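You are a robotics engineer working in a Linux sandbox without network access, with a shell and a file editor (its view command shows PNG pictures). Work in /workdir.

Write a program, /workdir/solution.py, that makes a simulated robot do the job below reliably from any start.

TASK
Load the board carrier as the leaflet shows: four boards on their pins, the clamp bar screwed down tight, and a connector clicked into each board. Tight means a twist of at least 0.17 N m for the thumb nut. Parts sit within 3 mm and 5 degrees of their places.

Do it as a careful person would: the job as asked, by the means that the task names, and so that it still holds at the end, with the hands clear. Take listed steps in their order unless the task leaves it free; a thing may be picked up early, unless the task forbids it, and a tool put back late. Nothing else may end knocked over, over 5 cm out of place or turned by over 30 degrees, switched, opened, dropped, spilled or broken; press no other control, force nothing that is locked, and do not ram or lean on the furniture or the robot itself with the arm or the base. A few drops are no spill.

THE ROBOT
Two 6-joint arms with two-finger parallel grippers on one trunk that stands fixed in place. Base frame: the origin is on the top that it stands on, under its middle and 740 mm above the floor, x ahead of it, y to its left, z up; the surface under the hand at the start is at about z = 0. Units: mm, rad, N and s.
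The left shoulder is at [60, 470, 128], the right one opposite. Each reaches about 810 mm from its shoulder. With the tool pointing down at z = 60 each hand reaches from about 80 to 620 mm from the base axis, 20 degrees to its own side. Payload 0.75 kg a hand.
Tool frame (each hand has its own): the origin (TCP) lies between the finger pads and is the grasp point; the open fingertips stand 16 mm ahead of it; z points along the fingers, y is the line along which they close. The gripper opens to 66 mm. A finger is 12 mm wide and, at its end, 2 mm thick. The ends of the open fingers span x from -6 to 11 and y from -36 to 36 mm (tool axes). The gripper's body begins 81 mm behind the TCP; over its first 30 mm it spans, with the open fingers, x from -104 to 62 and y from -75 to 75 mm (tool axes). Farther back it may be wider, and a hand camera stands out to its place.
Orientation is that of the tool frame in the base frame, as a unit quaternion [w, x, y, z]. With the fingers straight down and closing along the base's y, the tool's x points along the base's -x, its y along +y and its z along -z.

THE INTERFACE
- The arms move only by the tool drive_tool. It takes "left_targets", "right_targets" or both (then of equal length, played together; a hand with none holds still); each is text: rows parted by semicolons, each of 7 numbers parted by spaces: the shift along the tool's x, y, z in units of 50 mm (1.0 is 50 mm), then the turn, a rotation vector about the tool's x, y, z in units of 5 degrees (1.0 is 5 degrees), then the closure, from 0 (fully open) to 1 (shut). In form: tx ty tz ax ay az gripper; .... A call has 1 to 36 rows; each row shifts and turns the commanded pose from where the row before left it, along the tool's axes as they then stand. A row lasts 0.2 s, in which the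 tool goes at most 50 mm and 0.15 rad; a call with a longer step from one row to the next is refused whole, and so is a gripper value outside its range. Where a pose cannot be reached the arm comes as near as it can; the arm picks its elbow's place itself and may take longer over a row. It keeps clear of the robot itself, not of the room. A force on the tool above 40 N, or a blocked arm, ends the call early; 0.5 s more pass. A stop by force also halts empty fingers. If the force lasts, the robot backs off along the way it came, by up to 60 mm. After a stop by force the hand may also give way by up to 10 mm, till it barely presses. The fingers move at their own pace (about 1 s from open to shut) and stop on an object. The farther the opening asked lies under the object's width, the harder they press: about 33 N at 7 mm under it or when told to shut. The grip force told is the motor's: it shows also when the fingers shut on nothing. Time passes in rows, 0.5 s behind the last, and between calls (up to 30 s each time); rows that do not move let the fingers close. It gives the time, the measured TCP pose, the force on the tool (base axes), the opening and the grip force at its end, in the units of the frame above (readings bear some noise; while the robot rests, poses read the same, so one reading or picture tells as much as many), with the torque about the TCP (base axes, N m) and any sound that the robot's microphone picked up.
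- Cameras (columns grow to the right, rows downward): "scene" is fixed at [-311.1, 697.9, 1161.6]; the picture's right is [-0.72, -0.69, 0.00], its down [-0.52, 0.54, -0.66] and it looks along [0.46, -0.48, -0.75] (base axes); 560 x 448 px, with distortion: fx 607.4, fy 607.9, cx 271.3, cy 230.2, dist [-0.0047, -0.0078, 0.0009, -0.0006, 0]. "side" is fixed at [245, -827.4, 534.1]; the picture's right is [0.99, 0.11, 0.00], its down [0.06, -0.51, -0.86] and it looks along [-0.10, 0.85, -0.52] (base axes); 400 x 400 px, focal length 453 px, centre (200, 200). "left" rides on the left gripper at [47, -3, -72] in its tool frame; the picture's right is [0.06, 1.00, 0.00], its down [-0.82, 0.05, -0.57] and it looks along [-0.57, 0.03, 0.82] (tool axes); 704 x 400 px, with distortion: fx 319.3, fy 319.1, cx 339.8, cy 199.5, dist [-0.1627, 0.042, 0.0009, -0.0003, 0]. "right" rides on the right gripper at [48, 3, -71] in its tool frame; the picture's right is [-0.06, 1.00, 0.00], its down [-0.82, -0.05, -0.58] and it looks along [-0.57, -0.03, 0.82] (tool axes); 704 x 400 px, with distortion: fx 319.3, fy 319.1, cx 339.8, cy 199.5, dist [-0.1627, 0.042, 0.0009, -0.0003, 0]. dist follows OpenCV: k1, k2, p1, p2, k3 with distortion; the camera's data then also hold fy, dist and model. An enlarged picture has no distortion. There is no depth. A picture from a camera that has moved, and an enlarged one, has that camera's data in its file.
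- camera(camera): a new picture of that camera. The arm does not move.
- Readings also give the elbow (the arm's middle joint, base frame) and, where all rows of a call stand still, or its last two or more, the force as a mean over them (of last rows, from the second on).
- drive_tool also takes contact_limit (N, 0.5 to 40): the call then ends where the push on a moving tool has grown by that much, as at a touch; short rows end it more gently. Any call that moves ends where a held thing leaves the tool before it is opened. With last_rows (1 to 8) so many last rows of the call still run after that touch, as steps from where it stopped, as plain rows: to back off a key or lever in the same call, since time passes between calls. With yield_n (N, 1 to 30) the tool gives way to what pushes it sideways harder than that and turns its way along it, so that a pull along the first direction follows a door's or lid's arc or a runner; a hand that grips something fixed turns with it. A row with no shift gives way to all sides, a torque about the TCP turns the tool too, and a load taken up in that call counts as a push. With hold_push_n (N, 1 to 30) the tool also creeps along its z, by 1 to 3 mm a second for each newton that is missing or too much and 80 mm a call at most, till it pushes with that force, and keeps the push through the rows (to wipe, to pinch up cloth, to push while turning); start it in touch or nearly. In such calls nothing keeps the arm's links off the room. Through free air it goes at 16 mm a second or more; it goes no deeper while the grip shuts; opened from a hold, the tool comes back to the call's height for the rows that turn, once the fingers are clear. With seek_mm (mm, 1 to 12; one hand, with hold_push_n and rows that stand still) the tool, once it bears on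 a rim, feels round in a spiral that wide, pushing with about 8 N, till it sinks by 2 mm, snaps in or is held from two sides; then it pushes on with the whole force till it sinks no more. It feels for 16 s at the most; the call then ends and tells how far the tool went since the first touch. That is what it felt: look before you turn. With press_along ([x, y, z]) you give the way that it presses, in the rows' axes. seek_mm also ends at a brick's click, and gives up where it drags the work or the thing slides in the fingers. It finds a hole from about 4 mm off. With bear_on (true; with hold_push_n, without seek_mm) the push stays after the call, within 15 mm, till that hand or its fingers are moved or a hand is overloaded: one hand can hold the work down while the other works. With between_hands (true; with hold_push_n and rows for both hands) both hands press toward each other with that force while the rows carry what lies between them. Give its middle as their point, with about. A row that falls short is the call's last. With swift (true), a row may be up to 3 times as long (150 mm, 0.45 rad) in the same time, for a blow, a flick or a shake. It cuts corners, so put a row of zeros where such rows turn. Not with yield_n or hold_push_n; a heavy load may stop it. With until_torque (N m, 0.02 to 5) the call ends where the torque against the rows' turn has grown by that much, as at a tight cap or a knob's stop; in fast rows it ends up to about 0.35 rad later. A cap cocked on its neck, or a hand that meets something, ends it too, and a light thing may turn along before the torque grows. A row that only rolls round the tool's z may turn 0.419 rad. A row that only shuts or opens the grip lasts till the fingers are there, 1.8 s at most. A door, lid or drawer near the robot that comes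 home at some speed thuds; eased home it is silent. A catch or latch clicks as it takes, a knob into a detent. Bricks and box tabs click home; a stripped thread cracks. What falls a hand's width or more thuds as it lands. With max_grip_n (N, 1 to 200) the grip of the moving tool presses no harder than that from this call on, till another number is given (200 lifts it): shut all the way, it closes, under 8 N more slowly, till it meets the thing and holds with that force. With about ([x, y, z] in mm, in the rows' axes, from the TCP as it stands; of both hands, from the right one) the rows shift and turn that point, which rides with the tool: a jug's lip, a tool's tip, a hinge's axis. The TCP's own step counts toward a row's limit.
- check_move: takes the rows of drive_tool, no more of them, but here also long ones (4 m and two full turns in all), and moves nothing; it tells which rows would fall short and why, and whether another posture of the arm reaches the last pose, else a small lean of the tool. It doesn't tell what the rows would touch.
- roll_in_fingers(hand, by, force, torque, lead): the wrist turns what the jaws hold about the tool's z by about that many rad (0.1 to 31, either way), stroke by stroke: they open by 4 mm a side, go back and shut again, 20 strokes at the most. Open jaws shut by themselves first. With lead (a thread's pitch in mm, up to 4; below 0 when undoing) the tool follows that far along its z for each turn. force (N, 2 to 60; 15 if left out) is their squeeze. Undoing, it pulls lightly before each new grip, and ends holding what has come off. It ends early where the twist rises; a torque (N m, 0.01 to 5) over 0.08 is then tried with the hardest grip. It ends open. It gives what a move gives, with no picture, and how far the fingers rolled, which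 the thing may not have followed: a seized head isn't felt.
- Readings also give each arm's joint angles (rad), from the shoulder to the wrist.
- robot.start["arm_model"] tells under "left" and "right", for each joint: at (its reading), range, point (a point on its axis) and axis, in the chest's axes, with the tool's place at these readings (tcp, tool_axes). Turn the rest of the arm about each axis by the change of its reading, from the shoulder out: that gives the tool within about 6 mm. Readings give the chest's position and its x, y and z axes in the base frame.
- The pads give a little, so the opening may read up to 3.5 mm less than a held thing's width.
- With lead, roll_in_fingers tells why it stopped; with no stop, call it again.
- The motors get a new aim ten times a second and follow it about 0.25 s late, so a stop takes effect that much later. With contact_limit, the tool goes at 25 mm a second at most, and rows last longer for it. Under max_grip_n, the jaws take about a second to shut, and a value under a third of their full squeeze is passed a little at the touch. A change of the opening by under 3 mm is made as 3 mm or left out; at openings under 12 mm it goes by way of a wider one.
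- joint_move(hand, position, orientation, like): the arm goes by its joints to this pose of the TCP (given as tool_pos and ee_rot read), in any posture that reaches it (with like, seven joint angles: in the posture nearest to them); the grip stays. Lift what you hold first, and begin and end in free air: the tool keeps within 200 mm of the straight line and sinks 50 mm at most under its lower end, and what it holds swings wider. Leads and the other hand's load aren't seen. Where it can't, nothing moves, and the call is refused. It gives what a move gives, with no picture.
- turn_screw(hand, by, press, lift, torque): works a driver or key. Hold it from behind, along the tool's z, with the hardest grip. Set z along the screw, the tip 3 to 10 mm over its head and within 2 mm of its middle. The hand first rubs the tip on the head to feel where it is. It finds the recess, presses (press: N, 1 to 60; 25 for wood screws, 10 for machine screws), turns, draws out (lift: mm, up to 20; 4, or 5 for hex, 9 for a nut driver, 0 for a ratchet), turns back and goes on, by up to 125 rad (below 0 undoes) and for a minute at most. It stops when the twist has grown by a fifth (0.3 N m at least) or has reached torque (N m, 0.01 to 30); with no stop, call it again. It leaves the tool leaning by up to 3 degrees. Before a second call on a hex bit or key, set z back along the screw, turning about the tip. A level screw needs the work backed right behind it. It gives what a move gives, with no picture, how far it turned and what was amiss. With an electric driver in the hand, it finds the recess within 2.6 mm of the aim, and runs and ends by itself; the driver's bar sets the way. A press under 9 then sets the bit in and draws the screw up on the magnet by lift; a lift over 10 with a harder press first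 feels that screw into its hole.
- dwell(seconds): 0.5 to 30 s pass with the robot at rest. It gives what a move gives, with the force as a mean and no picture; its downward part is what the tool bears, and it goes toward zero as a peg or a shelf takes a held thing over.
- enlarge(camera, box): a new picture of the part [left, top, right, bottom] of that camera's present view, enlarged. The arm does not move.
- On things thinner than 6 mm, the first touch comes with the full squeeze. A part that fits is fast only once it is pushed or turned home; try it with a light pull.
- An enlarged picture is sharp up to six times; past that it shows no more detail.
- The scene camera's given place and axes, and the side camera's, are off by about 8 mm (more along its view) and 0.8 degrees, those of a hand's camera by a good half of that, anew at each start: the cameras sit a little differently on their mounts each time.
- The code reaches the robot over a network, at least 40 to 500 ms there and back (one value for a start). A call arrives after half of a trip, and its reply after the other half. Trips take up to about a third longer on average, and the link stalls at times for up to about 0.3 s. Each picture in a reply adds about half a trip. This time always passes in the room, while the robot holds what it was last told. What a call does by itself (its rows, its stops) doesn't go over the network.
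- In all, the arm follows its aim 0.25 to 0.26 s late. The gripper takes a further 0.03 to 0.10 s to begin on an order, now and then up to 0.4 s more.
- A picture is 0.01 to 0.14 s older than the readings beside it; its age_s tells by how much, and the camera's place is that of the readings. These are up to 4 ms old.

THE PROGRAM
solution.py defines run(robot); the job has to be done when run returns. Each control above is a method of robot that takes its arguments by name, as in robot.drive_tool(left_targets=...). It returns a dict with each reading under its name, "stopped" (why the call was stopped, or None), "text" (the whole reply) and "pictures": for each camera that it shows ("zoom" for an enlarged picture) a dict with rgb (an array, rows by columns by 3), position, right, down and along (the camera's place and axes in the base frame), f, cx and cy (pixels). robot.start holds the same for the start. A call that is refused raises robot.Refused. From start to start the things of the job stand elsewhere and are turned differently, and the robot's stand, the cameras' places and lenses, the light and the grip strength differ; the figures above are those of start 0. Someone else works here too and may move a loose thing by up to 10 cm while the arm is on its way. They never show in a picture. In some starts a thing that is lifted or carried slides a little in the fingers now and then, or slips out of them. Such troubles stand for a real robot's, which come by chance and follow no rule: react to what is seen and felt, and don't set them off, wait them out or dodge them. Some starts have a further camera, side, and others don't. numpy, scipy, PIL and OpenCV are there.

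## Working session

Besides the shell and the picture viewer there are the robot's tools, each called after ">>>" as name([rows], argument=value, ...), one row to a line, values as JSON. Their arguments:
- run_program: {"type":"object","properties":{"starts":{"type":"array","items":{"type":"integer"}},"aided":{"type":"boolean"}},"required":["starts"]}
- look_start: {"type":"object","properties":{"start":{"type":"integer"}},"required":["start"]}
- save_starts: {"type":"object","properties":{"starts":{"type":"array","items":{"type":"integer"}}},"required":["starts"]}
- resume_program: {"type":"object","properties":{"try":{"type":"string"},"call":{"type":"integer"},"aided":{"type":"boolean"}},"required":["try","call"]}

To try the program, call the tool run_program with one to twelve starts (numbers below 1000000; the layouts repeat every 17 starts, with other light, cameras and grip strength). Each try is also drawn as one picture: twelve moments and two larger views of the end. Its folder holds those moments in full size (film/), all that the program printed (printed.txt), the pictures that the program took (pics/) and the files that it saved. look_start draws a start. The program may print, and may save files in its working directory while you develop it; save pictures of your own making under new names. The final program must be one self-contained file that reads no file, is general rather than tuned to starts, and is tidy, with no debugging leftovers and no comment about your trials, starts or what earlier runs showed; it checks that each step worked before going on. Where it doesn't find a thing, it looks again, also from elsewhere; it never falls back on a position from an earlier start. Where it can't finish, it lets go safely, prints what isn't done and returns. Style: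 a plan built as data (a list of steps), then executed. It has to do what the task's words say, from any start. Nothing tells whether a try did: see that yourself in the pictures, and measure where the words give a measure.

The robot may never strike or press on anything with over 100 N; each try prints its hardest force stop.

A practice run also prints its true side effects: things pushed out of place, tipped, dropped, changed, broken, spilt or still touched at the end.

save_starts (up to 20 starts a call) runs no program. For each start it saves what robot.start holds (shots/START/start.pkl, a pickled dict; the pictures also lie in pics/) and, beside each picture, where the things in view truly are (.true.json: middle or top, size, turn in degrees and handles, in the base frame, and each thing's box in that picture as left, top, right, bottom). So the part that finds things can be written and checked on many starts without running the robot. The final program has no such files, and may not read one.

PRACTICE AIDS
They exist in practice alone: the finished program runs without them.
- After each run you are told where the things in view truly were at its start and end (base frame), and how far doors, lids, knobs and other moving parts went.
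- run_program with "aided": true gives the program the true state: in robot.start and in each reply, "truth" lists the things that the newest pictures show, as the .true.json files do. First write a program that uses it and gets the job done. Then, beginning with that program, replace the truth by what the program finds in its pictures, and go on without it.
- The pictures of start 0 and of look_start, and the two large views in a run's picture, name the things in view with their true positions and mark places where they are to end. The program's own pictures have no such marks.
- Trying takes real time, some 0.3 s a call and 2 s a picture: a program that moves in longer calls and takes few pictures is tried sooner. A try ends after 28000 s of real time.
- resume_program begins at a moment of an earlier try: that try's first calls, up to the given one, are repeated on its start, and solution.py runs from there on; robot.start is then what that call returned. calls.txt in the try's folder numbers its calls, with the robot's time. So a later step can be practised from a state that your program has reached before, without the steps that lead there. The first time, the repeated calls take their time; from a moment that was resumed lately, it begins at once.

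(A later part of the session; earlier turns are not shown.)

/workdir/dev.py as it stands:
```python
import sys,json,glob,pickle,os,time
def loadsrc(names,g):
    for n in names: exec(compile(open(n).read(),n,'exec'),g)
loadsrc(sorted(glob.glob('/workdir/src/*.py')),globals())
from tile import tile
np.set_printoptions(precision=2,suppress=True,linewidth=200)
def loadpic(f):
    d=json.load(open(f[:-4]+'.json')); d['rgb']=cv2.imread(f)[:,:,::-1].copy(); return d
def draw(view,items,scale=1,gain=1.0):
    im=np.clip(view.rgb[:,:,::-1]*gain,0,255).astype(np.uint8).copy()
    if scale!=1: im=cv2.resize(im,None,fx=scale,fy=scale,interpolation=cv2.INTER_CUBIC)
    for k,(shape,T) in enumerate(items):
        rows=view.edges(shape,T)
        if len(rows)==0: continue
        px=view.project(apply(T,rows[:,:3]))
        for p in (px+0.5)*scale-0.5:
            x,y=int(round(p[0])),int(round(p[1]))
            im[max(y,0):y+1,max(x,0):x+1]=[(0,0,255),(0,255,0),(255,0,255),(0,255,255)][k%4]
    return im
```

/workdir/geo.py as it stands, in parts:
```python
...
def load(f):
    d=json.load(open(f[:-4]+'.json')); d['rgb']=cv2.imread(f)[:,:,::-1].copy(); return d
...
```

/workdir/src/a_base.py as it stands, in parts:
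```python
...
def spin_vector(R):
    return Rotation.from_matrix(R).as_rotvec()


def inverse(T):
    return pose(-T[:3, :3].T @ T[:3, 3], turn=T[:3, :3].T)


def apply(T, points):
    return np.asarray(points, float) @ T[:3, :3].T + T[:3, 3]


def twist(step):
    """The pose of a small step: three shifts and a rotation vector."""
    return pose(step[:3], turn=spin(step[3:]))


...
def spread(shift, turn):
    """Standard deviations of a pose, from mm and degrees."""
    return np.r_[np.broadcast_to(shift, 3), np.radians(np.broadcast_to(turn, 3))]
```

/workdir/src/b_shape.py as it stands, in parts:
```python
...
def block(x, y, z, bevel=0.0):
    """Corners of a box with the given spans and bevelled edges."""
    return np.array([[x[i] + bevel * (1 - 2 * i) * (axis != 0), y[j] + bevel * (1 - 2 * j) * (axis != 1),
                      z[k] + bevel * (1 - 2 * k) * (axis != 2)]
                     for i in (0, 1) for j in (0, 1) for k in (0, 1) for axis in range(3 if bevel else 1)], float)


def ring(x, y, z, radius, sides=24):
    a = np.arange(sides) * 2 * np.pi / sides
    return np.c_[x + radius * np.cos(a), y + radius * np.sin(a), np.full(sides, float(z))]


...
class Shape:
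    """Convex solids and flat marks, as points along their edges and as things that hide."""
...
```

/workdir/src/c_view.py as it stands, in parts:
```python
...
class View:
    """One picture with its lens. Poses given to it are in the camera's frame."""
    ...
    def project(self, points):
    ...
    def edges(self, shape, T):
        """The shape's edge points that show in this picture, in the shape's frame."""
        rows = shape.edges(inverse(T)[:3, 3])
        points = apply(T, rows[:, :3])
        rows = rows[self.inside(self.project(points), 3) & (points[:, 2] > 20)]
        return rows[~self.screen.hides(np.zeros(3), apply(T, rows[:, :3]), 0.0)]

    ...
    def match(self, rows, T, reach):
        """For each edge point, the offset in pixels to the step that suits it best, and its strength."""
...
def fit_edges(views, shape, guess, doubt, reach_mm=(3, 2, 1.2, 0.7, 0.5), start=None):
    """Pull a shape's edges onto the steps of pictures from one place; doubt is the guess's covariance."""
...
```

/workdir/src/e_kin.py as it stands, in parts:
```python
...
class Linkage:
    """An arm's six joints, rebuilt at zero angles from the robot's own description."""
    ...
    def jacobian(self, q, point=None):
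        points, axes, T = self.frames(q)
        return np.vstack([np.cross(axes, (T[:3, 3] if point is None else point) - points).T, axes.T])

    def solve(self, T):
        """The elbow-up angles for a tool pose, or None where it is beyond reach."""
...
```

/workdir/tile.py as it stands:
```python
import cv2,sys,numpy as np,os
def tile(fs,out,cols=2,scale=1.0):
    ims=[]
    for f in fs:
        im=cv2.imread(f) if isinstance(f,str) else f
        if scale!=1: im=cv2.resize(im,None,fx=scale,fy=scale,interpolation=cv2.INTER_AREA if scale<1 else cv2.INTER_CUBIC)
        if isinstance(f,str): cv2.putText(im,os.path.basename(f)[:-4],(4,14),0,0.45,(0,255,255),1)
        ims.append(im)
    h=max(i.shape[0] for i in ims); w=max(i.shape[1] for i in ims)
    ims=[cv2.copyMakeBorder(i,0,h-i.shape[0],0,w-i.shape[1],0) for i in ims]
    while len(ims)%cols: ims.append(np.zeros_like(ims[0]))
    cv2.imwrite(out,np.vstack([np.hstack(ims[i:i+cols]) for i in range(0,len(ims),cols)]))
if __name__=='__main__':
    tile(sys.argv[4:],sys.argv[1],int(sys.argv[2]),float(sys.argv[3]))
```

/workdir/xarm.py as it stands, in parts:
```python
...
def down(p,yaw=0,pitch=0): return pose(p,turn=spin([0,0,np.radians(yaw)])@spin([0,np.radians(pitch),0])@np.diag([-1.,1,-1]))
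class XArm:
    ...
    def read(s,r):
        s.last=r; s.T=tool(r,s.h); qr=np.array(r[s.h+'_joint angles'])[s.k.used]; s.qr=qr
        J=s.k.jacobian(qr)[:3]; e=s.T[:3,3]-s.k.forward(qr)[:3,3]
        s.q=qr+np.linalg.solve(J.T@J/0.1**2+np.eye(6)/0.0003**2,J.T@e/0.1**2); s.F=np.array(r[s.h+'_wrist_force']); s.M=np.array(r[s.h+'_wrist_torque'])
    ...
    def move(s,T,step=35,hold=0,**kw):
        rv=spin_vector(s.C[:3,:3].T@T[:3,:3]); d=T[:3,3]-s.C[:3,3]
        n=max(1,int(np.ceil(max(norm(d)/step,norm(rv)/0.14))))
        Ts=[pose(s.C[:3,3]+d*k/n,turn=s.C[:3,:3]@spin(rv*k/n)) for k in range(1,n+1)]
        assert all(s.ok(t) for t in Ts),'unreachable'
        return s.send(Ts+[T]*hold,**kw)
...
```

View /workdir/v/a.png

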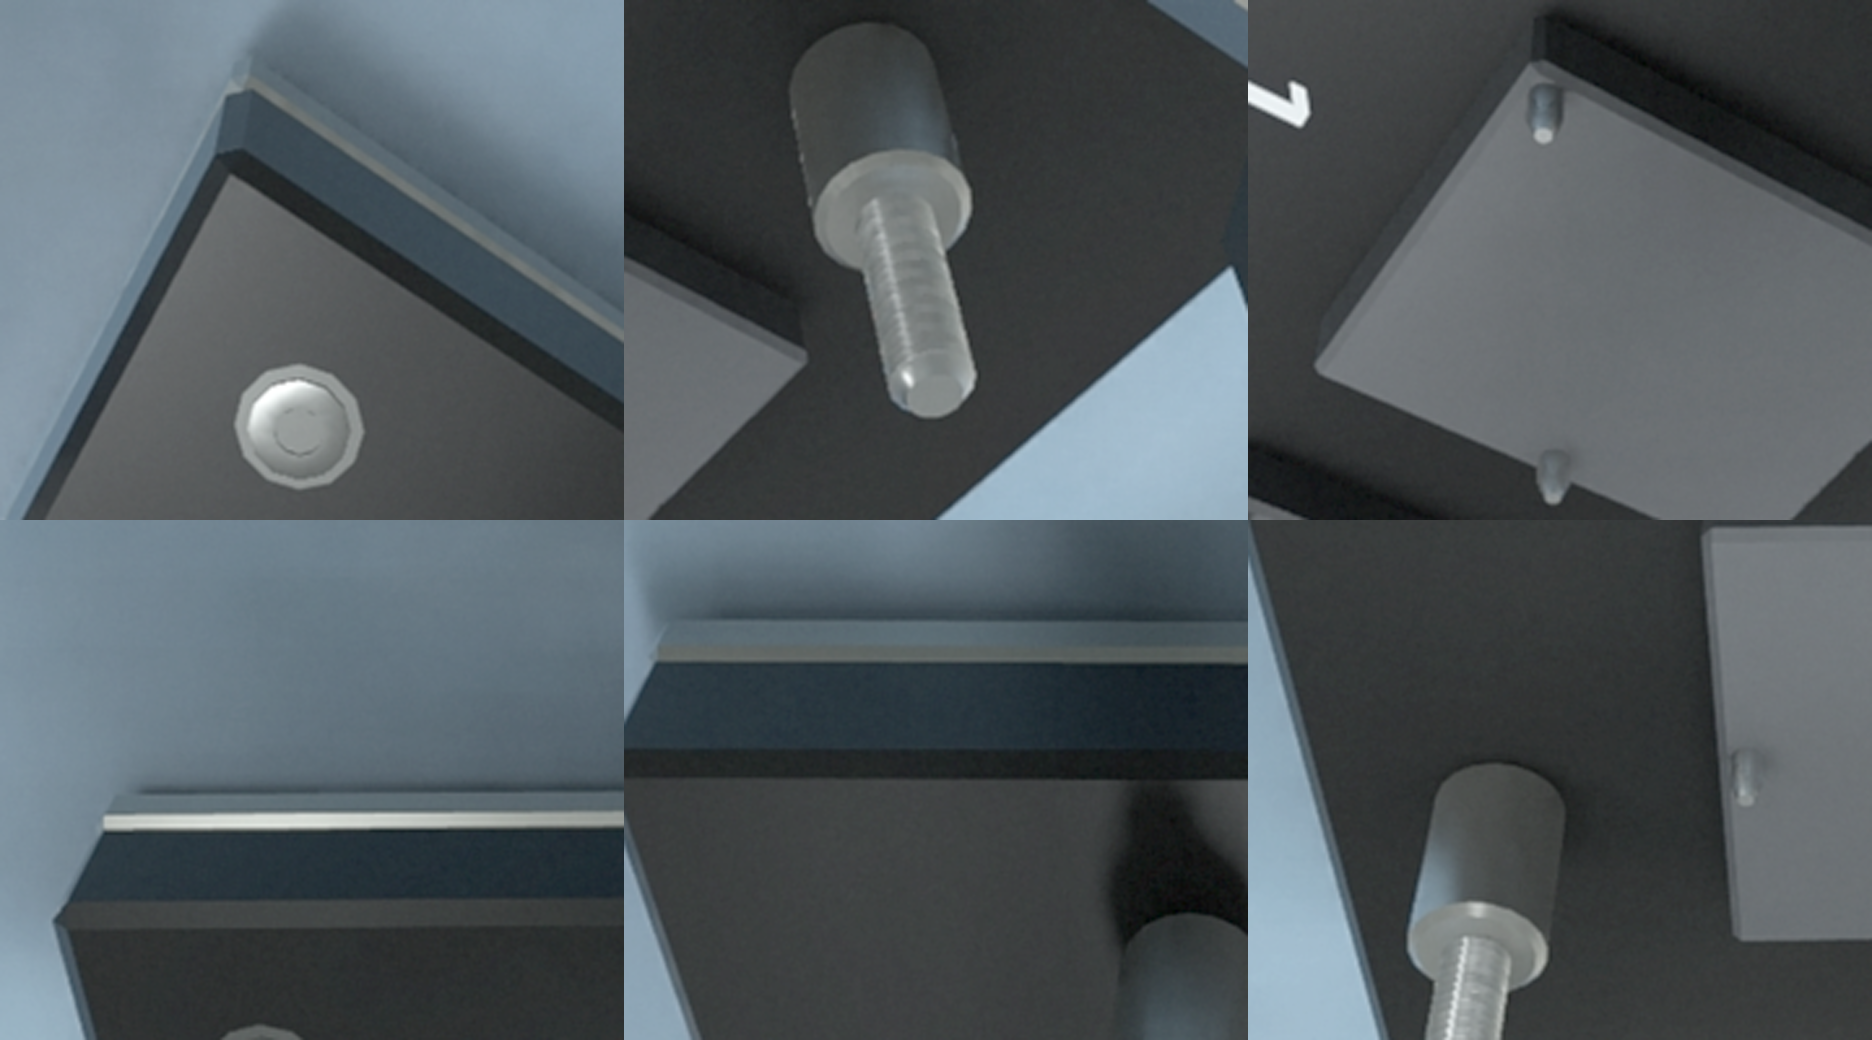

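```bash
cd /workdir; cat > gfit.py <<'E'
from dev import *
from scipy.spatial import cKDTree
import inspect
def defaults(f): return {k:v.default for k,v in inspect.signature(f).parameters.items()}
def gfit(mk,pars,views,free,rounds=4,reach=1.0):
    """views: list of (View or [Views],T). fit dims + poses"""
    pars=dict(pars); Ts=[T for _,T in views]
    for it in range(rounds):
        sh=mk(**pars); D=[]
        for n in free:
            s2=mk(**{**pars,n:pars[n]+1e-3})
            key=lambda r:np.c_[r[:,:3],np.abs(r[:,3:6])*0.3]
            d,i=cKDTree(key(s2.rows)).query(key(sh.rows)); dd=(s2.rows[i,:3]-sh.rows[:,:3])/1e-3; dd[d>0.02]=0; D.append(dd)
        tree=cKDTree(sh.rows[:,:3])
        H=np.eye(len(free))*0.5; g=np.zeros(len(free)); fs=[]
        for k,(vs,_) in enumerate(views):
            vs=vs if isinstance(vs,list) else [vs]
            f=fit_edges(vs,sh,Ts[k],np.diag(spread(10,5)**2),reach_mm=(reach,0.7*reach,0.5,0.4) if it==0 else (0.6,0.4,0.4)); Ts[k]=T=f.T; fs.append(round(float(f.found),2))
            parts=[]
            for v in vs:
                rows=v.edges(sh,T)
                if len(rows)<4: continue
                idx=tree.query(rows[:,:3])[1]; pts=apply(T,rows[:,:3]); per=v.focal[0]/np.median(pts[:,2])
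                px,nr,sc,off,pw=v.match(rows,T,max(2,int(per*(0.9 if it<rounds-2 else 0.5))))
                sl=np.stack([((v.project(pts+0.1*T[:3,a])-px)*nr).sum(1)*10 for a in range(3)],1)
                sg=np.hypot(0.35,0.06*per); w=pw**2/(pw**2+36)*rows[:,6]/sg**2/(1+(off/(3*sg))**2)**2
                parts.append(np.c_[sl,np.cross(rows[:,:3],sl),off,w,np.stack([(sl*d[idx]).sum(1) for d in D],1)])
            a=np.vstack(parts); J,off,w,G=a[:,:6],a[:,6],a[:,7],a[:,8:]
            A=J.T@(J*w[:,None])+np.eye(6)*1e-3; B=J.T@(G*w[:,None])
            H+=G.T@(G*w[:,None])-B.T@np.linalg.solve(A,B); g+=G.T@(w*off)-B.T@np.linalg.solve(A,J.T@(w*off))
        st=np.linalg.solve(H,g)
        for n,s in zip(free,st): pars[n]+=s
    print(' '.join('%s=%.2f'%(n,pars[n])+('(%.2f)'%s if s>.05 else '') for n,s in zip(free,np.sqrt(np.diag(np.linalg.inv(H))))),fs)
    return pars,Ts
E
cat > g_car.py <<'E'
from g_board import *
def carrier(a=20.5,y0=-25,y1=24,h=31,t=24,px=18,py0=-23,py1=-1,ph=37,sx=132.3,sy=12.3,sh=42,sr=6,bv=0.8,bx=135.6,by=-40,br=5.1,st=63,tr=2.9,pr=1.5,t0=6,pb=2.,pt=0.7,pc=2.0,tc=1.6,tt=1.8,p=60,bb=1.0,ux=150,uy=55,sb=0.6,lx=150):
    S=[block((-lx,lx),(-55,55),(t0-pb,t),pb),block((-ux,ux),(-uy,uy),(-bb,t0),bb)];M=[]
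    for k in (-1.5,-.5,.5,1.5):
        S.append(block((k*p-a,k*p+a),(y0,y1),(t-bv,h),bv))
        for x,y in ((-px,py0),(px,py1)): S.append(rod(k*p+x,y,(h,pr),(ph-pc,pr),(ph,pt)))
    for s in (-1,1):
        S+= [rod(s*sx,sy,(t,sr),(sh-sb,sr),(sh,sr-sb)),rod(s*sx,sy,(sh,tr),(st-tc,tr),(st,tt))]
        M.append(ring(s*bx,by,t,br))
    return Shape(S,M,1.0)
if __name__=='__main__':
    out=pickle.load(open('g_car0.pkl','rb')); C=carrier(); vs=[]; rng=np.random.default_rng(0)
    for views,rel,T,m in out:
        for v in views: v.screen=views[0].screen
        f=max((fit_edges(views[1:],C,T,np.diag(spread(10,3)**2),(3,2,1,.6,.5),start=T@twist(rng.normal(size=6)*spread(1.5,.7))) for _ in range(8)),key=lambda f:f.found)
        vs.append((views[1:],f.T)); print(round(f.found,2),end=' ')
    P,Ts=gfit(carrier,defaults(carrier),vs,[k for k in defaults(carrier) if k not in ('t',)],6)
    pickle.dump((P,Ts),open('g_car.pkl','wb')); C=carrier(**P); ims=[]
    for i in (1,4,8): ims+=[draw(v,[(C,Ts[i])],1.35,1.8) for v in out[i][0][1:3]]
    tile(ims,'v/a.png',2)
    for (views,*_),T in zip(out,Ts):
        f=fit_edges(views[:1],C,T,np.diag(spread(10,3)**2),(1,.6,.5)); print('native',round(f.found,2),(f.T[:3,3]-T[:3,3]),np.degrees(spin_vector(f.T[:3,:3]@T[:3,:3].T)))
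E
time python3 g_car.py
```

```text
0.54 0.47 0.62 0.44 0.47 0.52 0.53 0.46 0.48 0.48 0.55 a=20.64 y0=-25.45 y1=23.87 h=31.74 px=18.09 py0=-22.91 py1=-0.82 ph=36.77 sx=132.57 sy=12.28 sh=42.62 sr=6.06 bv=0.79 bx=135.60 by=-40.02 br=5.04 st=62.76 tr=3.06 pr=1.48 t0=6.52 pb=1.38 pt=0.72 pc=2.16 tc=1.48 tt=2.03 p=60.25 bb=0.50 ux=150.28 uy=54.75 sb=0.84 lx=150.59 [0.74, 0.68, 0.7, 0.64, 0.59, 0.49, 0.62, 0.69, 0.63, 0.63, 0.65]
native 0.68 [ 0.02 -0.1   0.16] [ 0.16 -0.23  0.01]
native 0.53 [-0.29 -0.38 -0.34] [ 0.31 -0.4  -0.09]
native 0.64 [ 0.04 -0.04 -0.02] [0.26 0.13 0.14]
native 0.61 [0.12 0.15 0.09] [-0.13  0.26  0.09]
native 0.51 [ 0.08 -0.64 -0.58] [0.34 0.15 0.15]
native 0.68 [-0.13 -0.23 -0.37] [ 0.25  0.02 -0.18]
native 0.69 [-0.02 -0.03 -0.01] [-0.18  0.24 -0.05]
native 0.53 [-0.11 -0.17 -0.26] [0.47 0.04 0.01]
native 0.49 [-0.06 -0.33 -0.18] [ 0.2  -0.11 -0.07]
native 0.55 [-0.3   0.05 -0.24] [ 0.03 -0.44 -0.16]
native 0.74 [ 0.19 -0.25 -0.4 ] [ 0.17  0.1  -0.  ]
real	0m24.992s
user	0m30.499s
sys	0m1.203s
```

View /workdir/v/a.png

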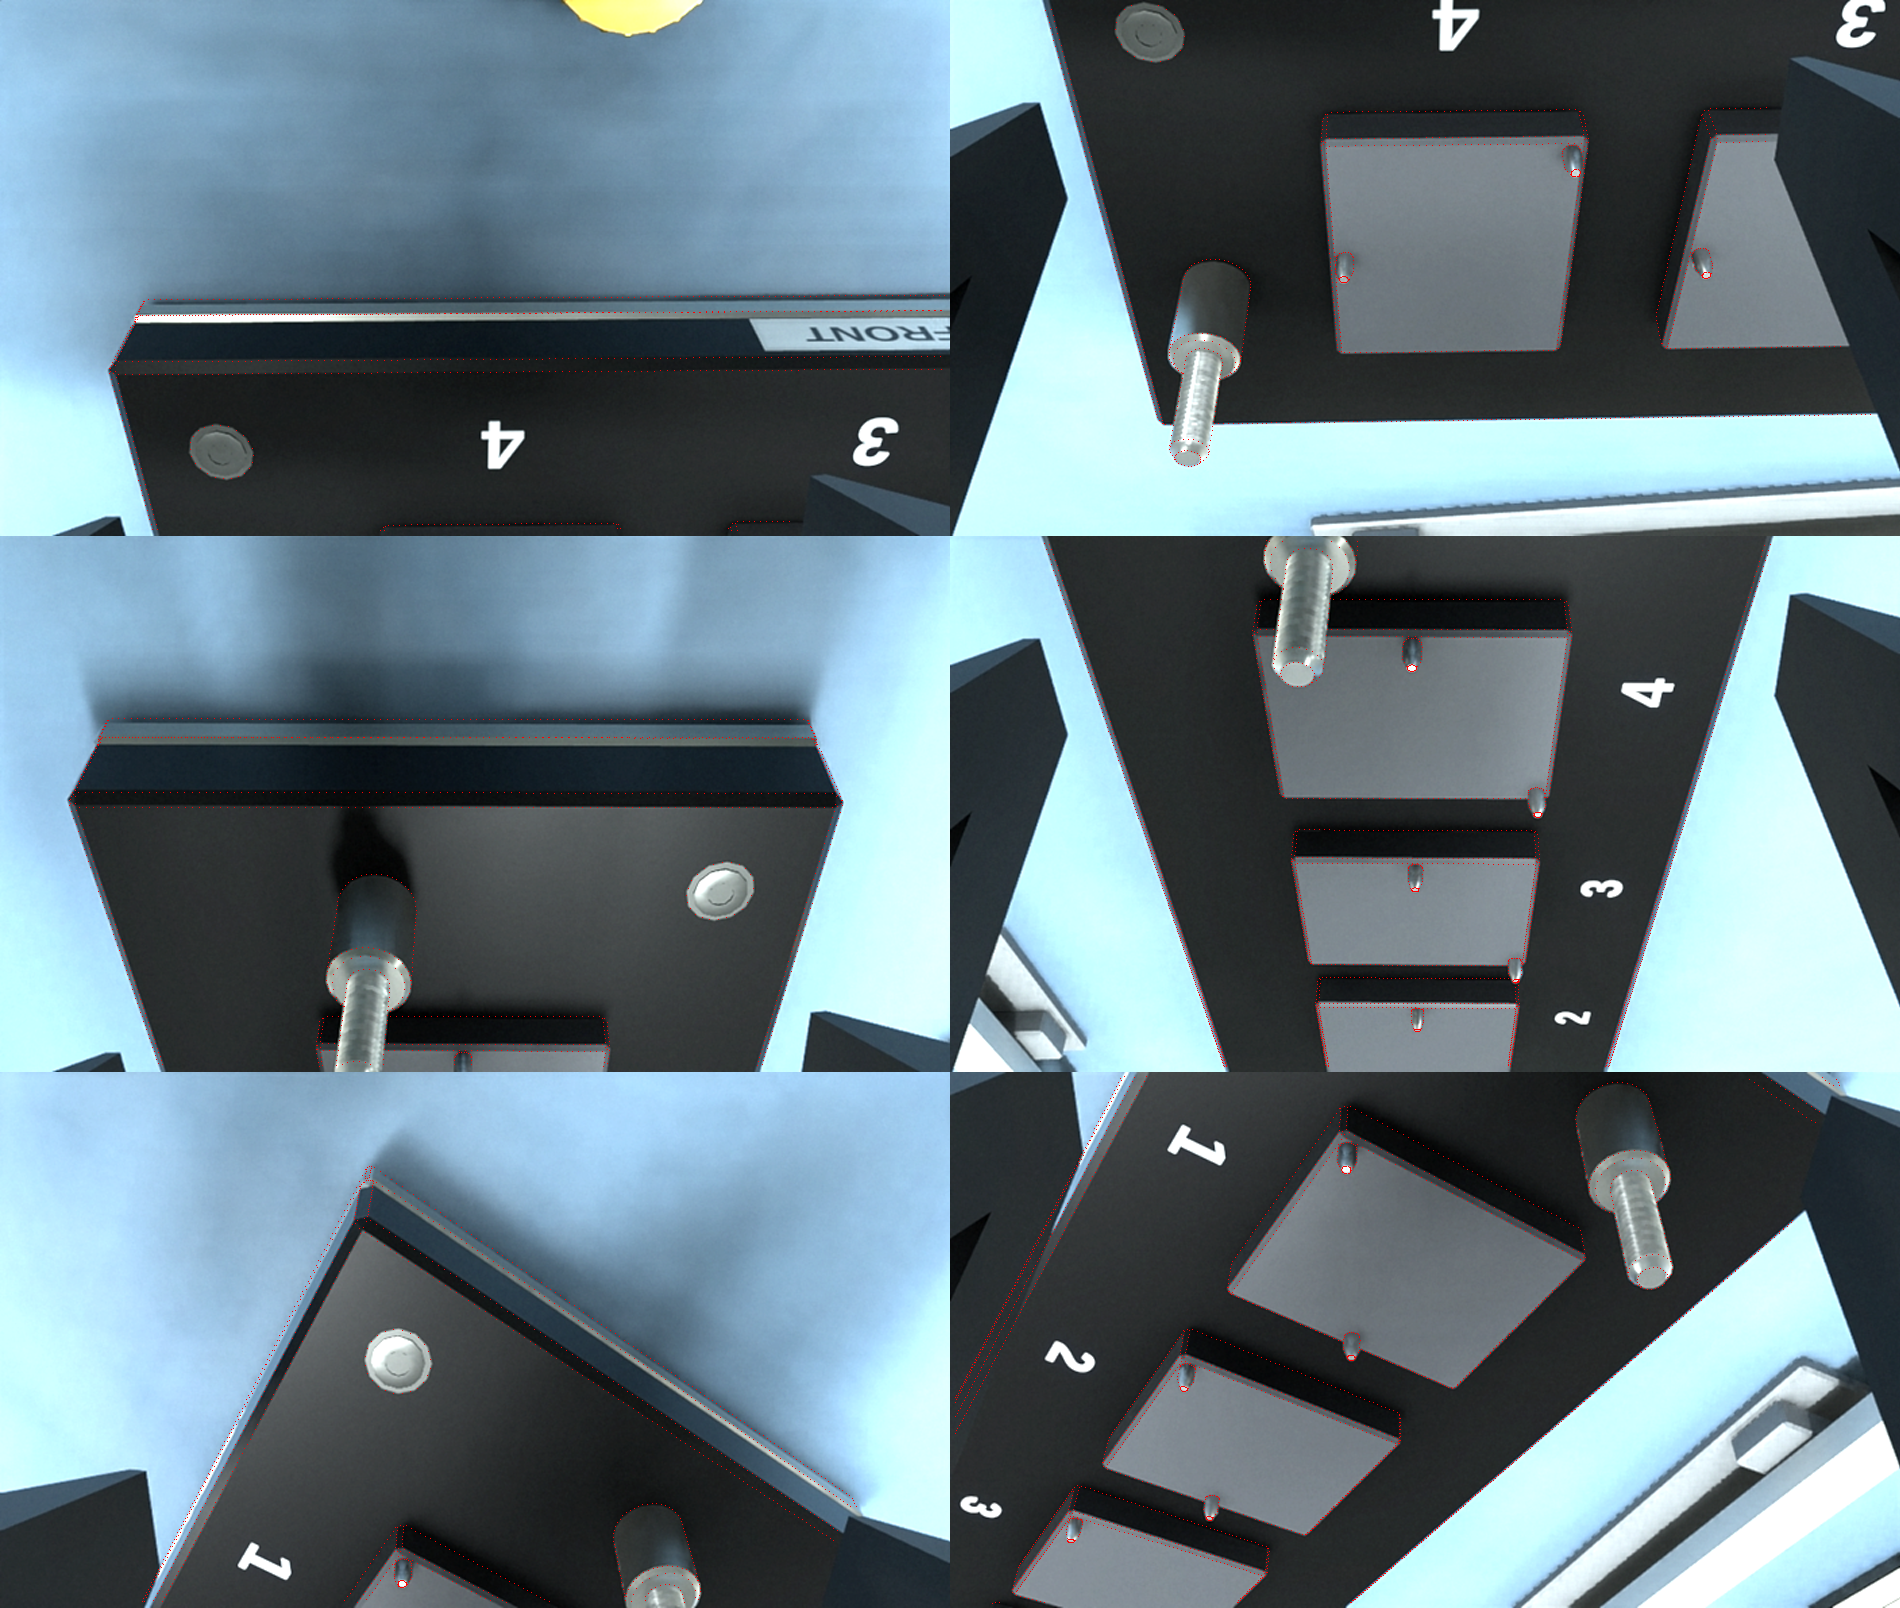

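```bash
cd /workdir; cat > t7.py <<'E'
from dev import *
L=pickle.load(open('runs/007_start10/log.pkl','rb'))
for i,k in ((0,2),(3,2),(4,2),(24,2),(27,1),(30,1),(1,1)):
    n,z=View(L[i]['pics'][0]),View(L[i]['pics'][k])
    H,W=z.rgb.shape[:2]; u,v=np.meshgrid(np.arange(W),np.arange(H))
    P=np.dstack([(u-z.centre[0])/z.focal[0],(v-z.centre[1])/z.focal[1],np.ones_like(u,float)])
    a=cv2.remap(n.rgb,n.project(P).astype(np.float32),None,cv2.INTER_CUBIC).mean(2); b=cv2.GaussianBlur(z.rgb.mean(2),(0,0),1.5)
    w=np.eye(2,3,dtype=np.float32); _,w=cv2.findTransformECC(b,a,w,cv2.MOTION_AFFINE,(3,100,1e-6),None,5)
    print(w[:,:2].ravel()*1000-[1000,0,0,1000],w@[W/2,H/2,1]-[W/2,H/2],z.focal/n.focal, z.centre)
E
python3 t7.py
sed -i 's/block((-lx,lx),(-55,55),(t0-pb,t),pb),block((-ux,ux),(-uy,uy),(-bb,t0),bb)/block((-lx,lx),(-55,55),(t0,t),pb),block((-ux,ux),(-uy,uy),(b0,t1),bb)/; s/lx=150):/lx=150,b0=0,t1=6):/; s/pb=2\./pb=1.5/; s/h=31,/h=31.7,/; s/sh=42,/sh=42.5,/; s/y0=-25,/y0=-25.4,/' g_car.py
sed -i "s/if k not in ('t',)/if k not in ('t','p','lx','ux','uy')/" g_car.py; python3 g_car.py | head -1
```

```text
[ 0.24 -0.87  0.37 -0.44] [ 0.19 -0.03] [2.48 2.48] [350.7 196.7]
[ 0.77 -0.46 -0.6  -1.58] [-0.06  0.05] [2.48 2.48] [350.7 196.7]
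[ 0.24 -0.18 -0.25 -0.96] [ 0.05 -0.43] [2.48 2.48] [350.7 196.7]
[ 0.45  0.46  0.31 -0.1 ] [ 0.12 -0.52] [2.48 2.48] [350.7 196.7]
[ 0.68  0.5  -0.05 -0.33] [ 0.19 -0.29] [2.48 2.48] [350.7 223.1]
[ 0.76 -0.05  0.15 -0.55] [ 0.02 -0.19] [2.48 2.48] [350.7 223.1]
[ -0.02   5.02   0.77 -17.8 ] [-0.73  1.24] [2.28 2.28] [350.5 493.6]
0.7 0.56 0.7 0.55 0.52 0.56 0.55 0.59 0.57 0.57 0.65 a=20.60 y0=-25.60 y1=23.62 h=32.25 px=18.00 py0=-23.07 py1=-1.03 ph=37.20 sx=132.05 sy=11.99 sh=43.03 sr=6.06 bv=0.80 bx=135.05 by=-40.07 br=5.02 st=63.05 tr=3.08 pr=1.48 t0=8.16 pb=1.36 pt=0.72 pc=2.21 tc=1.57 tt=2.02 bb=0.88 sb=0.84 b0=1.95 t1=7.73 [0.71, 0.77, 0.73, 0.6, 0.7, 0.64, 0.6, 0.68, 0.67, 0.64, 0.7]
```

```bash
cd /workdir
cat > solution.py <<'E'
import sys; sys.path.insert(0,'/workdir')
from xarm import *
def run(robot):
    a=XArm(robot,'right'); print(a.k.limits, robot.start['chest position'],robot.start['chest axes'])
    a.move(down([330,-330,200]),hold=2)
    def raw(rows,n=1):
        for _ in range(n): r=robot.drive_tool(right_targets='; '.join(rows))
        a.read(r); return r
    def show(t): print(t,a.T[:3,3],np.round(a.q*1000,1))
    show('start')
    c=robot.check_move(right_targets='-12 0 0 0 0 0 0'); print({k:v for k,v in c.items() if k!='pictures'})
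    raw(['0 0 0.1 0 0 0 0']*4); show('down20')
    r=raw(['0 0 0.004 0 0 0 0']*36,2); show('0.004 x72 =14.4'); print(r['text'])
    raw(['0 0 0.0012 0 0 0 0']*36,4); show('0.0012 x144 =8.6')
    raw(['0 0 0.0004 0 0 0 0']*36,6); show('0.0004 x216 =4.3')
    raw(['0 0 0 0 0 0.2 0']*4); show('roll 4deg')
    raw(['0 0 0 0 0 0.014 0']*36,2); show('roll .014x72=88mrad')
    raw(['0 0 0 0 0 0.004 0']*36,4); show('roll .004x144=50mrad')
    raw(['0 0 0 0 0.2 0 0']*4); show('pitch 4deg')
    raw(['0 0 0 0 0.014 0 0']*36,2); show('pitch .014x72=88mrad')
    raw(['0 0 0 0 0.004 0 0']*36,4); show('pitch .004x144=50mrad')
    for g in (0.2,0.4,0.6,0.8,0.9,0.5):
        r=raw(['0 0 0 0 0 0 %g'%g]); print(g,r['right_opening'],r['t'])
    for box in ([240,100,440,300],[280,100,400,300],[240,150,440,250],[0,0,704,400],[200,-50,500,250]):
        try: p=robot.enlarge(camera='right',box=box)['pictures']['zoom']; print(box,p['rgb'].shape,p['f'],p['cx'],p['cy'],p['position'],p['right'],list(p))
        except Exception as e: print(e)
    print(robot.check_move(right_targets='6 5 2 0 0 0 0; 0 4 0 0 0 0 0')['text'])
    print(robot.check_move(right_targets='5.5 6 3 0 0 0 0')['text'])
E
```

```text
(no output)
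```

>>> run_program(starts=[0], aided=true)

```text
start 0: the program ran to its end; ended at 205 s after 42 calls; force stops 0; side effects: none; picture: runs/010_start0/film.png
truly, at the start (base frame, mm): board carrier middle [252.0, -47.0, 31.0], turned -91.0 degrees; sensor board middle [112.0, 235.0, 17.0], turned -64.0 degrees; sensor board middle [142.0, 168.0, 17.0], turned -69.0 degrees; sensor board middle [189.0, 269.0, 17.0], turned -67.0 degrees; sensor board middle [219.0, 201.0, 17.0], turned -63.0 degrees; clamp bar middle [355.0, -33.0, 17.0], turned -90.0 degrees; sensor connector middle [262.0, -397.0, 19.0], turned -13.0 degrees; sensor connector middle [364.0, -237.0, 19.0], turned -39.0 degrees; sensor connector middle [352.0, -292.0, 19.0], turned -164.0 degrees; sensor connector middle [371.0, -330.0, 19.0], turned 92.0 degrees; thumb nut middle [194.0, -232.0, 7.0], turned -72.0 degrees; thumb nut middle [201.0, -294.0, 7.0], turned 35.0 degrees; scorched sensor plug middle [364.0, 580.0, 19.0], turned -84.0 degrees; sensor unit leaflet middle [553.0, 610.0, 133.0], turned -90.0 degrees; red scrap tray middle [265.0, 410.0, 15.0], turned -90.0 degrees; board rest middle [166.0, 218.0, 6.0], turned -66.0 degrees
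truly, at the end (base frame, mm): board carrier middle [252.0, -47.0, 31.0], turned -91.0 degrees; sensor board middle [112.0, 235.0, 17.0], turned -64.0 degrees; sensor board middle [142.0, 168.0, 17.0], turned -69.0 degrees; sensor board middle [189.0, 269.0, 17.0], turned -67.0 degrees; sensor board middle [219.0, 201.0, 17.0], turned -63.0 degrees; clamp bar middle [355.0, -33.0, 17.0], turned -90.0 degrees; sensor connector middle [262.0, -397.0, 19.0], turned -13.0 degrees; sensor connector middle [364.0, -237.0, 19.0], turned -39.0 degrees; sensor connector middle [352.0, -292.0, 19.0], turned -164.0 degrees; sensor connector middle [371.0, -330.0, 19.0], turned 92.0 degrees; thumb nut middle [194.0, -232.0, 7.0], turned -72.0 degrees; thumb nut middle [201.0, -294.0, 7.0], turned 35.0 degrees; scorched sensor plug middle [364.0, 580.0, 19.0], turned -84.0 degrees; sensor unit leaflet middle [553.0, 610.0, 133.0], turned -90.0 degrees; red scrap tray middle [265.0, 410.0, 15.0], turned -90.0 degrees; carrier leaflet middle [508.0, -74.0, 133.0], turned -88.0 degrees
 1393.   466. ]
0.004 x72 =14.4 [ 330.8 -330.3  168.8] [ 474.8 -161.5 1951.2    2.8 1345.8  469. ]
t: 19.3
left_tool_pos: [395.6, 471.0, 203.2]
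left_ee_rot: [-0.008, 0.0, 1.0, 0.0]
left_wrist_force: [-1.4, 0.0, -0.4]
left_wrist_torque: [0.03, 0.01, 0.02]
left_opening: 65.9
left_finger_force: 0.2
left_joint angles: [-0.003, -0.065, 0.0, 1.73, 0.0, 1.492, -0.003]
left_elbow: [99.9, 470.0, 431.2]
right_tool_pos: [330.8, -330.3, 168.8]
right_ee_rot: [0.003, -0.002, 1.0, 0.003]
right_wrist_force: [0.9, 1.6, 1.9]
right_wrist_torque: [-0.08, 0.09, -0.03]
right_opening: 65.9
right_finger_force: 0.1
right_joint angles: [0.475, -0.162, 0.0, 1.951, 0.003, 1.346, 0.469]
right_elbow: [69.1, -464.9, 434.0]
right joints allow a turn about the tool's z of: [2.443, -3.491]
chest position: [-0.0, 0.0, 128.2]
chest axes: [[1.0, 0.0, 0.0], [0.0, 1.0, 0.0], [0.0, 0.0, 1.0]]
0.0012 x144 =8.6 [ 330.6 -329.6  153.4] [ 476.3 -147.8 1990.4    3.2 1293.1  471. ]
0.0004 x216 =4.3 [ 329.5 -330.4  150.5] [ 476.  -146.  1997.4    3.  1291.6  471. ]
roll 4deg [ 329.3 -330.6  150.2] [ 475.9 -144.4 1997.3    2.9 1292.8  539. ]
roll .014x72=88mrad [ 329.1 -331.2  150.7] [ 475.6 -144.4 1995.5    1.7 1297.   630. ]
roll .004x144=50mrad [ 329.4 -330.   150.6] [ 477.8 -143.  1995.2    2.8 1293.1  677. ]
pitch 4deg [ 327.4 -330.8  150.4] [ 450.3 -114.9 1967.4   45.2 1347.2  642. ]
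pitch .014x72=88mrad [ 327.8 -330.6  150.8] [ 422.4  -69.8 1922.2   87.3 1417.   609. ]
pitch .004x144=50mrad [ 329.1 -330.6  150.7] [ 402.9  -39.5 1893.9  114.9 1458.6  585. ]
0.2 53.0 197.1
0.4 40.0 198.2
0.6 25.9 199.7
0.8 13.0 200.8
0.9 6.1 201.9
0.5 33.0 203.2
[240, 100, 440, 300] (397, 704, 3) 612.6 351.4 197.4 [ 298.3 -320.5  231. ] [ 0.26  0.97 -0.01] ['position', 'right', 'down', 'along', 'f', 'cx', 'cy', 'age_s', 'rgb']
[280, 100, 400, 300] (397, 704, 3) 619.0 351.4 197.4 [ 298.3 -320.5  231.1] [ 0.26  0.97 -0.01] ['position', 'right', 'down', 'along', 'f', 'cx', 'cy', 'age_s', 'rgb']
[240, 150, 440, 250] (397, 704, 3) 1101.5 351.0 196.8 [ 298.3 -320.5  231.1] [ 0.26  0.97 -0.01] ['position', 'right', 'down', 'along', 'f', 'cx', 'cy', 'age_s', 'rgb']
[0, 0, 704, 400] (397, 704, 3) 267.4 340.0 198.7 [ 298.3 -320.5  231.1] [ 0.26  0.97 -0.01] ['position', 'right', 'down', 'along', 'f', 'cx', 'cy', 'age_s', 'rgb']
-50 is not a number from 0 to 400
right hand would fall short: row 2 (row 2: the arm is stretched; short by 67.0 mm and 0.0 rad; no clear posture reaches the last pose from here)
every row is in reach
```

```bash
cd /workdir; head -12 runs/010_start0/printed.txt; python3 - <<'E'
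import pickle,numpy as np
for i in range(17):
    s=pickle.load(open(f'shots/{i}/start.pkl','rb')); print(i,s['chest position'],s['chest axes'][0],s['left_tool_pos'],s['right_tool_pos'],list(s['pictures']))
E
cat runs/009_start3/solution.py 2>/dev/null | head -60; ls runs/009_start3
```

```text
[[-3.05  3.05]
 [-1.82  1.22]
 [ 0.03  3.11]
 [-3.05  3.05]
 [-1.83  2.2 ]
 [-3.05  3.05]] [-0.0, 0.0, 128.2] [[1.0, 0.0004, 0.0], [-0.0004, 1.0, 0.0], [0.0, 0.0, 1.0]]
start [ 332.5 -331.2  203. ] [ 469.3 -177.7 1852.6    2.2 1457.2  464. ]
{'stopped': None, 'text': 'right hand would fall short: row 1 (row 1: the arm is stretched; short by 348.0 mm and 0.0 rad; no clear posture reaches the last pose from here)', 'right hand would fall short': 'row 1 (row 1: the arm is stretched; short by 348.0 mm and 0.0 rad; no clear posture reaches the last pose from here)', 'truth': [{'name': 'board carrier', 'centre': [252.0, -47.0, 31.0], 'size': [300.0, 110.0, 63.0], 'yaw': -91.0, 'tilt': 0, 'foot_top_z': [0.0, 63.0]}, {'name': 'sensor board', 'centre': [112.0, 235.0, 17.0], 'size': [44.0, 54.0, 11.0], 'yaw': -64.0, 'tilt': 0, 'foot_top_z': [12.0, 23.0]}, {'name': 'sensor board', 'centre': [142.0, 168.0, 17.0], 'size': [44.0, 54.0, 11.0], 'yaw': -69.0, 'tilt': 0, 'foot_top_z': [12.0, 23.0]}, {'name': 'sensor board', 'centre': [189.0, 269.0, 17.0], 'size': [44.0, 54.0, 11.0], 'yaw': -67.0, 'tilt': 0, 'foot_top_z': [12.0, 23.0]}, {'name': 'sensor board', 'centre': [219.0, 201.0, 17.0], 'size': [44.0, 54.0, 11.0], 'yaw': -63.0, 'tilt': 0, 'foot_top_z': [12.0, 23.0]}, {'name': 'clamp bar', 'centre': [355.0, -33.0, 17.0], 'size': [290.0, 16.0, 10.0], 'yaw': -90.0, 'tilt': 0, 'foot_top_z': [12.0, 22.0]}, {'name': 'sensor connector', 'centre': [262.0, -397.0, 19.0], 'size': [24.0, 14.0, 38.0], 'yaw':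 -13.0, 'tilt': 0, 'foot_top_z': [0.0, 38.0]}, {'name': 'sensor connector', 'centre': [364.0, -237.0, 19.0], 'size': [24.0, 14.0, 38.0], 'yaw': -39.0, 'tilt': 0, 'foot_top_z': [0.0, 38.0]}, {'name': 'sensor connector', 'centre': [352.0, -292.0, 19.0], 'size': [24.0, 14.0, 38.0], 'yaw': -164.0, 'tilt': 0, 'foot_top_z': [0.0, 38.0]}, {'name': 'sensor connector', 'centre': [371.0, -330.0, 19.0], 'size': [24.0, 14.0, 38.0], 'yaw': 92.0, 'tilt': 0, 'foot_top_z': [0.0, 38.0]}, {'name': 'thumb nut', 'centre': [194.0, -232.0, 7.0], 'size': [24.0, 24.0, 14.0], 'yaw': -72.0, 'tilt': 0, 'foot_top_z': [0.0, 14.0]}, {'name': 'thumb nut', 'centre': [201.0, -294.0, 7.0], 'size': [24.0, 24.0, 14.0], 'yaw': 35.0, 'tilt': 0, 'foot_top_z': [0.0, 14.0]}, {'name': 'scorched sensor plug', 'centre': [364.0, 580.0, 19.0], 'size': [24.0, 14.0, 38.0], 'yaw': -84.0, 'tilt': 0, 'foot_top_z': [0.0, 38.0]}, {'name': 'sensor unit leaflet', 'centre': [553.0, 610.0, 133.0], 'size': [420.0, 193.0, 265.0], 'yaw': -90.0, 'tilt': 0, 'foot_top_z': [0.0, 265.0]}, {'name': 'red scrap tray', 'centre': [265.0, 410.0, 15.0], 'size': [120.0, 100.0, 30.0], 'yaw': -90.0, 'tilt': 0, 'foot_top_z': [0.0, 30.0]}, {'name': 'carrier leaflet', 'centre': [508.0, -74.0, 133.0], 'size': [420.0, 193.0, 265.0], 'yaw': -88.0, 'tilt': 0, 'foot_top_z': [0.0, 265.0]}]}
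down20 [ 332.3 -330.9  183.9] [ 471.  -169.2 1908.8    2.  1393.   466. ]
0.004 x72 =14.4 [ 330.8 -330.3  168.8] [ 474.8 -161.5 1951.2    2.8 1345.8  469. ]
t: 19.3
left_tool_pos: [395.6, 471.0, 203.2]
0 [-0.0, 0.0, 128.2] [1.0, 0.0004, 0.0] [395.3, 471.1, 203.0] [276.1, -314.6, 303.7] ['scene', 'right', 'left', 'side']
1 [0.0, 0.1, 128.0] [1.0, 0.0004, 0.0] [280.1, 67.5, 266.8] [284.6, -210.0, 321.7] ['scene', 'right', 'left', 'side']
2 [-0.0, -0.1, 128.0] [1.0, 0.0, 0.0] [318.6, 152.2, 270.0] [333.7, -113.4, 218.4] ['scene', 'right', 'left', 'side']
3 [-0.0, 0.1, 128.1] [1.0, 0.0, 0.0] [342.8, 80.7, 217.6] [375.0, -333.3, 242.0] ['scene', 'right', 'left', 'side']
4 [0.0, 0.0, 127.9] [1.0, 0.0, 0.0] [334.9, 110.1, 238.4] [319.9, -147.8, 257.5] ['scene', 'right', 'left', 'side']
5 [-0.1, 0.1, 128.0] [1.0, 0.0004, 0.0] [336.5, 104.0, 218.8] [329.6, -125.4, 219.3] ['scene', 'right', 'left', 'side']
6 [0.0, 0.0, 127.7] [1.0, 0.0004, 0.0] [288.2, 8.2, 217.7] [282.1, -213.5, 293.9] ['scene', 'right', 'left', 'side']
7 [-0.1, -0.0, 127.8] [1.0, 0.0004, 0.0] [364.2, 203.6, 219.1] [327.2, -130.9, 218.9] ['scene', 'right', 'left', 'side']
8 [0.1, 0.0, 127.9] [1.0, 0.0004, 0.0] [395.0, 469.9, 203.4] [357.1, -457.6, 305.8] ['scene', 'right', 'left', 'side']
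9 [0.0, -0.1, 128.1] [1.0, 0.0, 0.0] [397.2, 469.4, 295.1] [313.2, -462.8, 300.5] ['scene', 'right', 'left', 'side']
10 [-0.1, -0.0, 127.9] [1.0, 0.0, 0.0] [348.0, 57.2, 216.8] [351.0, -225.2, 218.5] ['scene', 'right', 'left', 'side']
11 [-0.1, 0.0, 127.9] [1.0, 0.0004, 0.0] [340.4, 92.1, 243.1] [299.9, -186.5, 290.4] ['scene', 'right', 'left', 'side']
12 [-0.1, 0.1, 127.9] [1.0, 0.0, 0.0] [324.4, 136.9, 218.3] [363.9, -204.0, 218.1] ['scene', 'right', 'left', 'side']
13 [-0.1, 0.1, 128.1] [1.0, 0.0, 0.0] [348.0, 53.2, 218.0] [379.4, -255.4, 219.8] ['scene', 'right', 'left', 'side']
14 [0.0, -0.2, 127.9] [1.0, 0.0004, 0.0] [338.6, 95.5, 217.9] [309.0, -169.4, 253.2] ['scene', 'right', 'left', 'side']
15 [0.1, -0.1, 128.1] [1.0, 0.0004, 0.0] [331.1, 121.3, 243.3] [302.3, -182.2, 275.5] ['scene', 'right', 'left', 'side']
16 [0.0, 0.0, 128.0] [1.0, 0.0004, 0.0] [343.0, 79.6, 218.6] [331.2, -254.7, 267.3] ['scene', 'right', 'left', 'side']
import sys; sys.path.insert(0,'/workdir')
from xarm import *
def run(robot):
    L=XArm(robot,'left'); R=XArm(robot,'right'); log=[]
    L.move(down([280,380,200]))
    T0=down([280,-80,110]); R.move(T0)
    def rec(tag): log.append(dict(tag=tag,qc=R.qc,q=R.q,qr=R.qr,T=R.T,C=R.C,F=R.F,M=R.M,t=R.last['t']))
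    for i in range(12): R.read(robot.dwell(seconds=0.8)); rec('dwell')
    for i in range(12): R.send([R.C]); rec('zero')
    for i in range(12): R.send([pose([0,0,0.01])@R.C]); rec('tiny')
    for i in range(12): R.send([R.C@pose(turn=spin([0,0,1e-5]))]); rec('tinyrot')
    for name,step,kw in (('fast',15,{}),('mid',4,{}),('slow',1.5,{}),('lim',4,dict(contact_limit=20))):
        for i in range(10):
            R.move(pose([0,0,15])@T0); R.move(T0,step=step,**kw); rec(name)
    for rep in range(2):
        R.move(pose([0,0,15])@T0); R.move(T0)
        for i in range(20): R.move(pose([0,0,-1])@R.C); rec('creep')
    pickle.dump(log,open('log.pkl','wb'))
calls.txt
film
film.png
log.pkl
pics
printed.txt
solution.py
```

```bash
cd /workdir; python3 - <<'E'
from xarm import *
st=pickle.load(open('shots/3/start.pkl','rb')); k=Linkage(st,'right')
for run in ('008_start10','009_start3','009_start10'):
    L=pickle.load(open(f'runs/{run}/log.pkl','rb'))
    A=[];B=[]
    for e in L:
        if 'F' not in e: continue
        J=k.jacobian(e['q']); tau=-(J[:3].T@e['F']/1000+J[3:].T@e.get('M',np.zeros(3))); A.append(e['qc']-e['q']); B.append(tau)
    A=np.array(A);B=np.array(B)
    if not len(A): continue
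    print(run,len(A))
    for j in range(6):
        p=np.polyfit(A[:,j],B[:,j],1); print(j+1,'kp %.1f off %.2f res %.3f  tau range %.2f %.2f  dq range %.1f %.1f'%(p[0],p[1],np.std(B[:,j]-np.polyval(p,A[:,j])),*np.percentile(B[:,j],[3,97]),*np.percentile(A[:,j]*1000,[3,97])))
E
python3 - <<'E'
import sys; sys.path.insert(0,'/workdir')
from dev import *
S=Shape([rod(0,0,(0,52),(35,52)),rod(0,0,(35,38),(90,38)),np.vstack([ring(0,0,90,22),ring(-200,0,800,22)])]+[rod(60,s*470,(0,110),(20,110)) for s in (-1,1)]+[rod(60,s*470,(0,55),(110,55)) for s in (-1,1)])
ims=[]
for i in (4,7,12,1,15,6):
    v=View(loadpic(f'/workdir/shots/{i}/pics/000_scene.png')); ims.append(draw(v,[(S,inverse(v.told))],1.1,1.3))
tile(ims,'/workdir/v/a.png',3)
E
```

```text
008_start10 397
1 kp 19.8 off -0.01 res 0.213  tau range -0.40 0.38  dq range -3.5 3.1
2 kp 27.6 off 0.39 res 0.339  tau range -0.79 0.69  dq range -33.5 -3.9
3 kp 56.0 off 0.36 res 0.736  tau range -1.33 1.40  dq range -11.5 -0.2
4 kp 0.8 off -0.02 res 0.095  tau range -0.20 0.15  dq range -3.6 3.2
5 kp 40.6 off 0.07 res 0.451  tau range -0.74 1.05  dq range -8.5 5.2
6 kp 0.5 off -0.01 res 0.022  tau range -0.05 0.04  dq range -3.9 5.2
009_start3 128
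1 kp -0.1 off -0.03 res 0.229  tau range -0.47 0.33  dq range -1.0 1.5
2 kp 96.3 off 0.81 res 0.363  tau range -0.37 1.00  dq range -7.2 -1.0
3 kp 110.1 off 0.22 res 0.451  tau range -0.88 1.10  dq range -3.7 9.1
4 kp 16.8 off -0.11 res 0.100  tau range -0.24 0.14  dq range 3.1 5.3
5 kp -23.2 off -0.04 res 0.284  tau range -0.74 0.46  dq range -10.1 4.7
6 kp 2.6 off -0.01 res 0.020  tau range -0.03 0.04  dq range 3.2 5.3
009_start10 128
1 kp -34.4 off -0.00 res 0.208  tau range -0.38 0.38  dq range -0.5 1.5
2 kp -3.0 off 0.46 res 0.407  tau range -0.20 1.06  dq range -5.0 2.3
3 kp 111.1 off -0.06 res 0.573  tau range -1.15 1.22  dq range -1.3 10.8
4 kp -10.4 off 0.01 res 0.094  tau range -0.19 0.16  dq range 0.3 2.3
5 kp 15.2 off -0.07 res 0.308  tau range -0.88 0.48  dq range -7.1 6.1
6 kp 8.3 off -0.04 res 0.022  tau range -0.04 0.04  dq range 5.2 6.3
```

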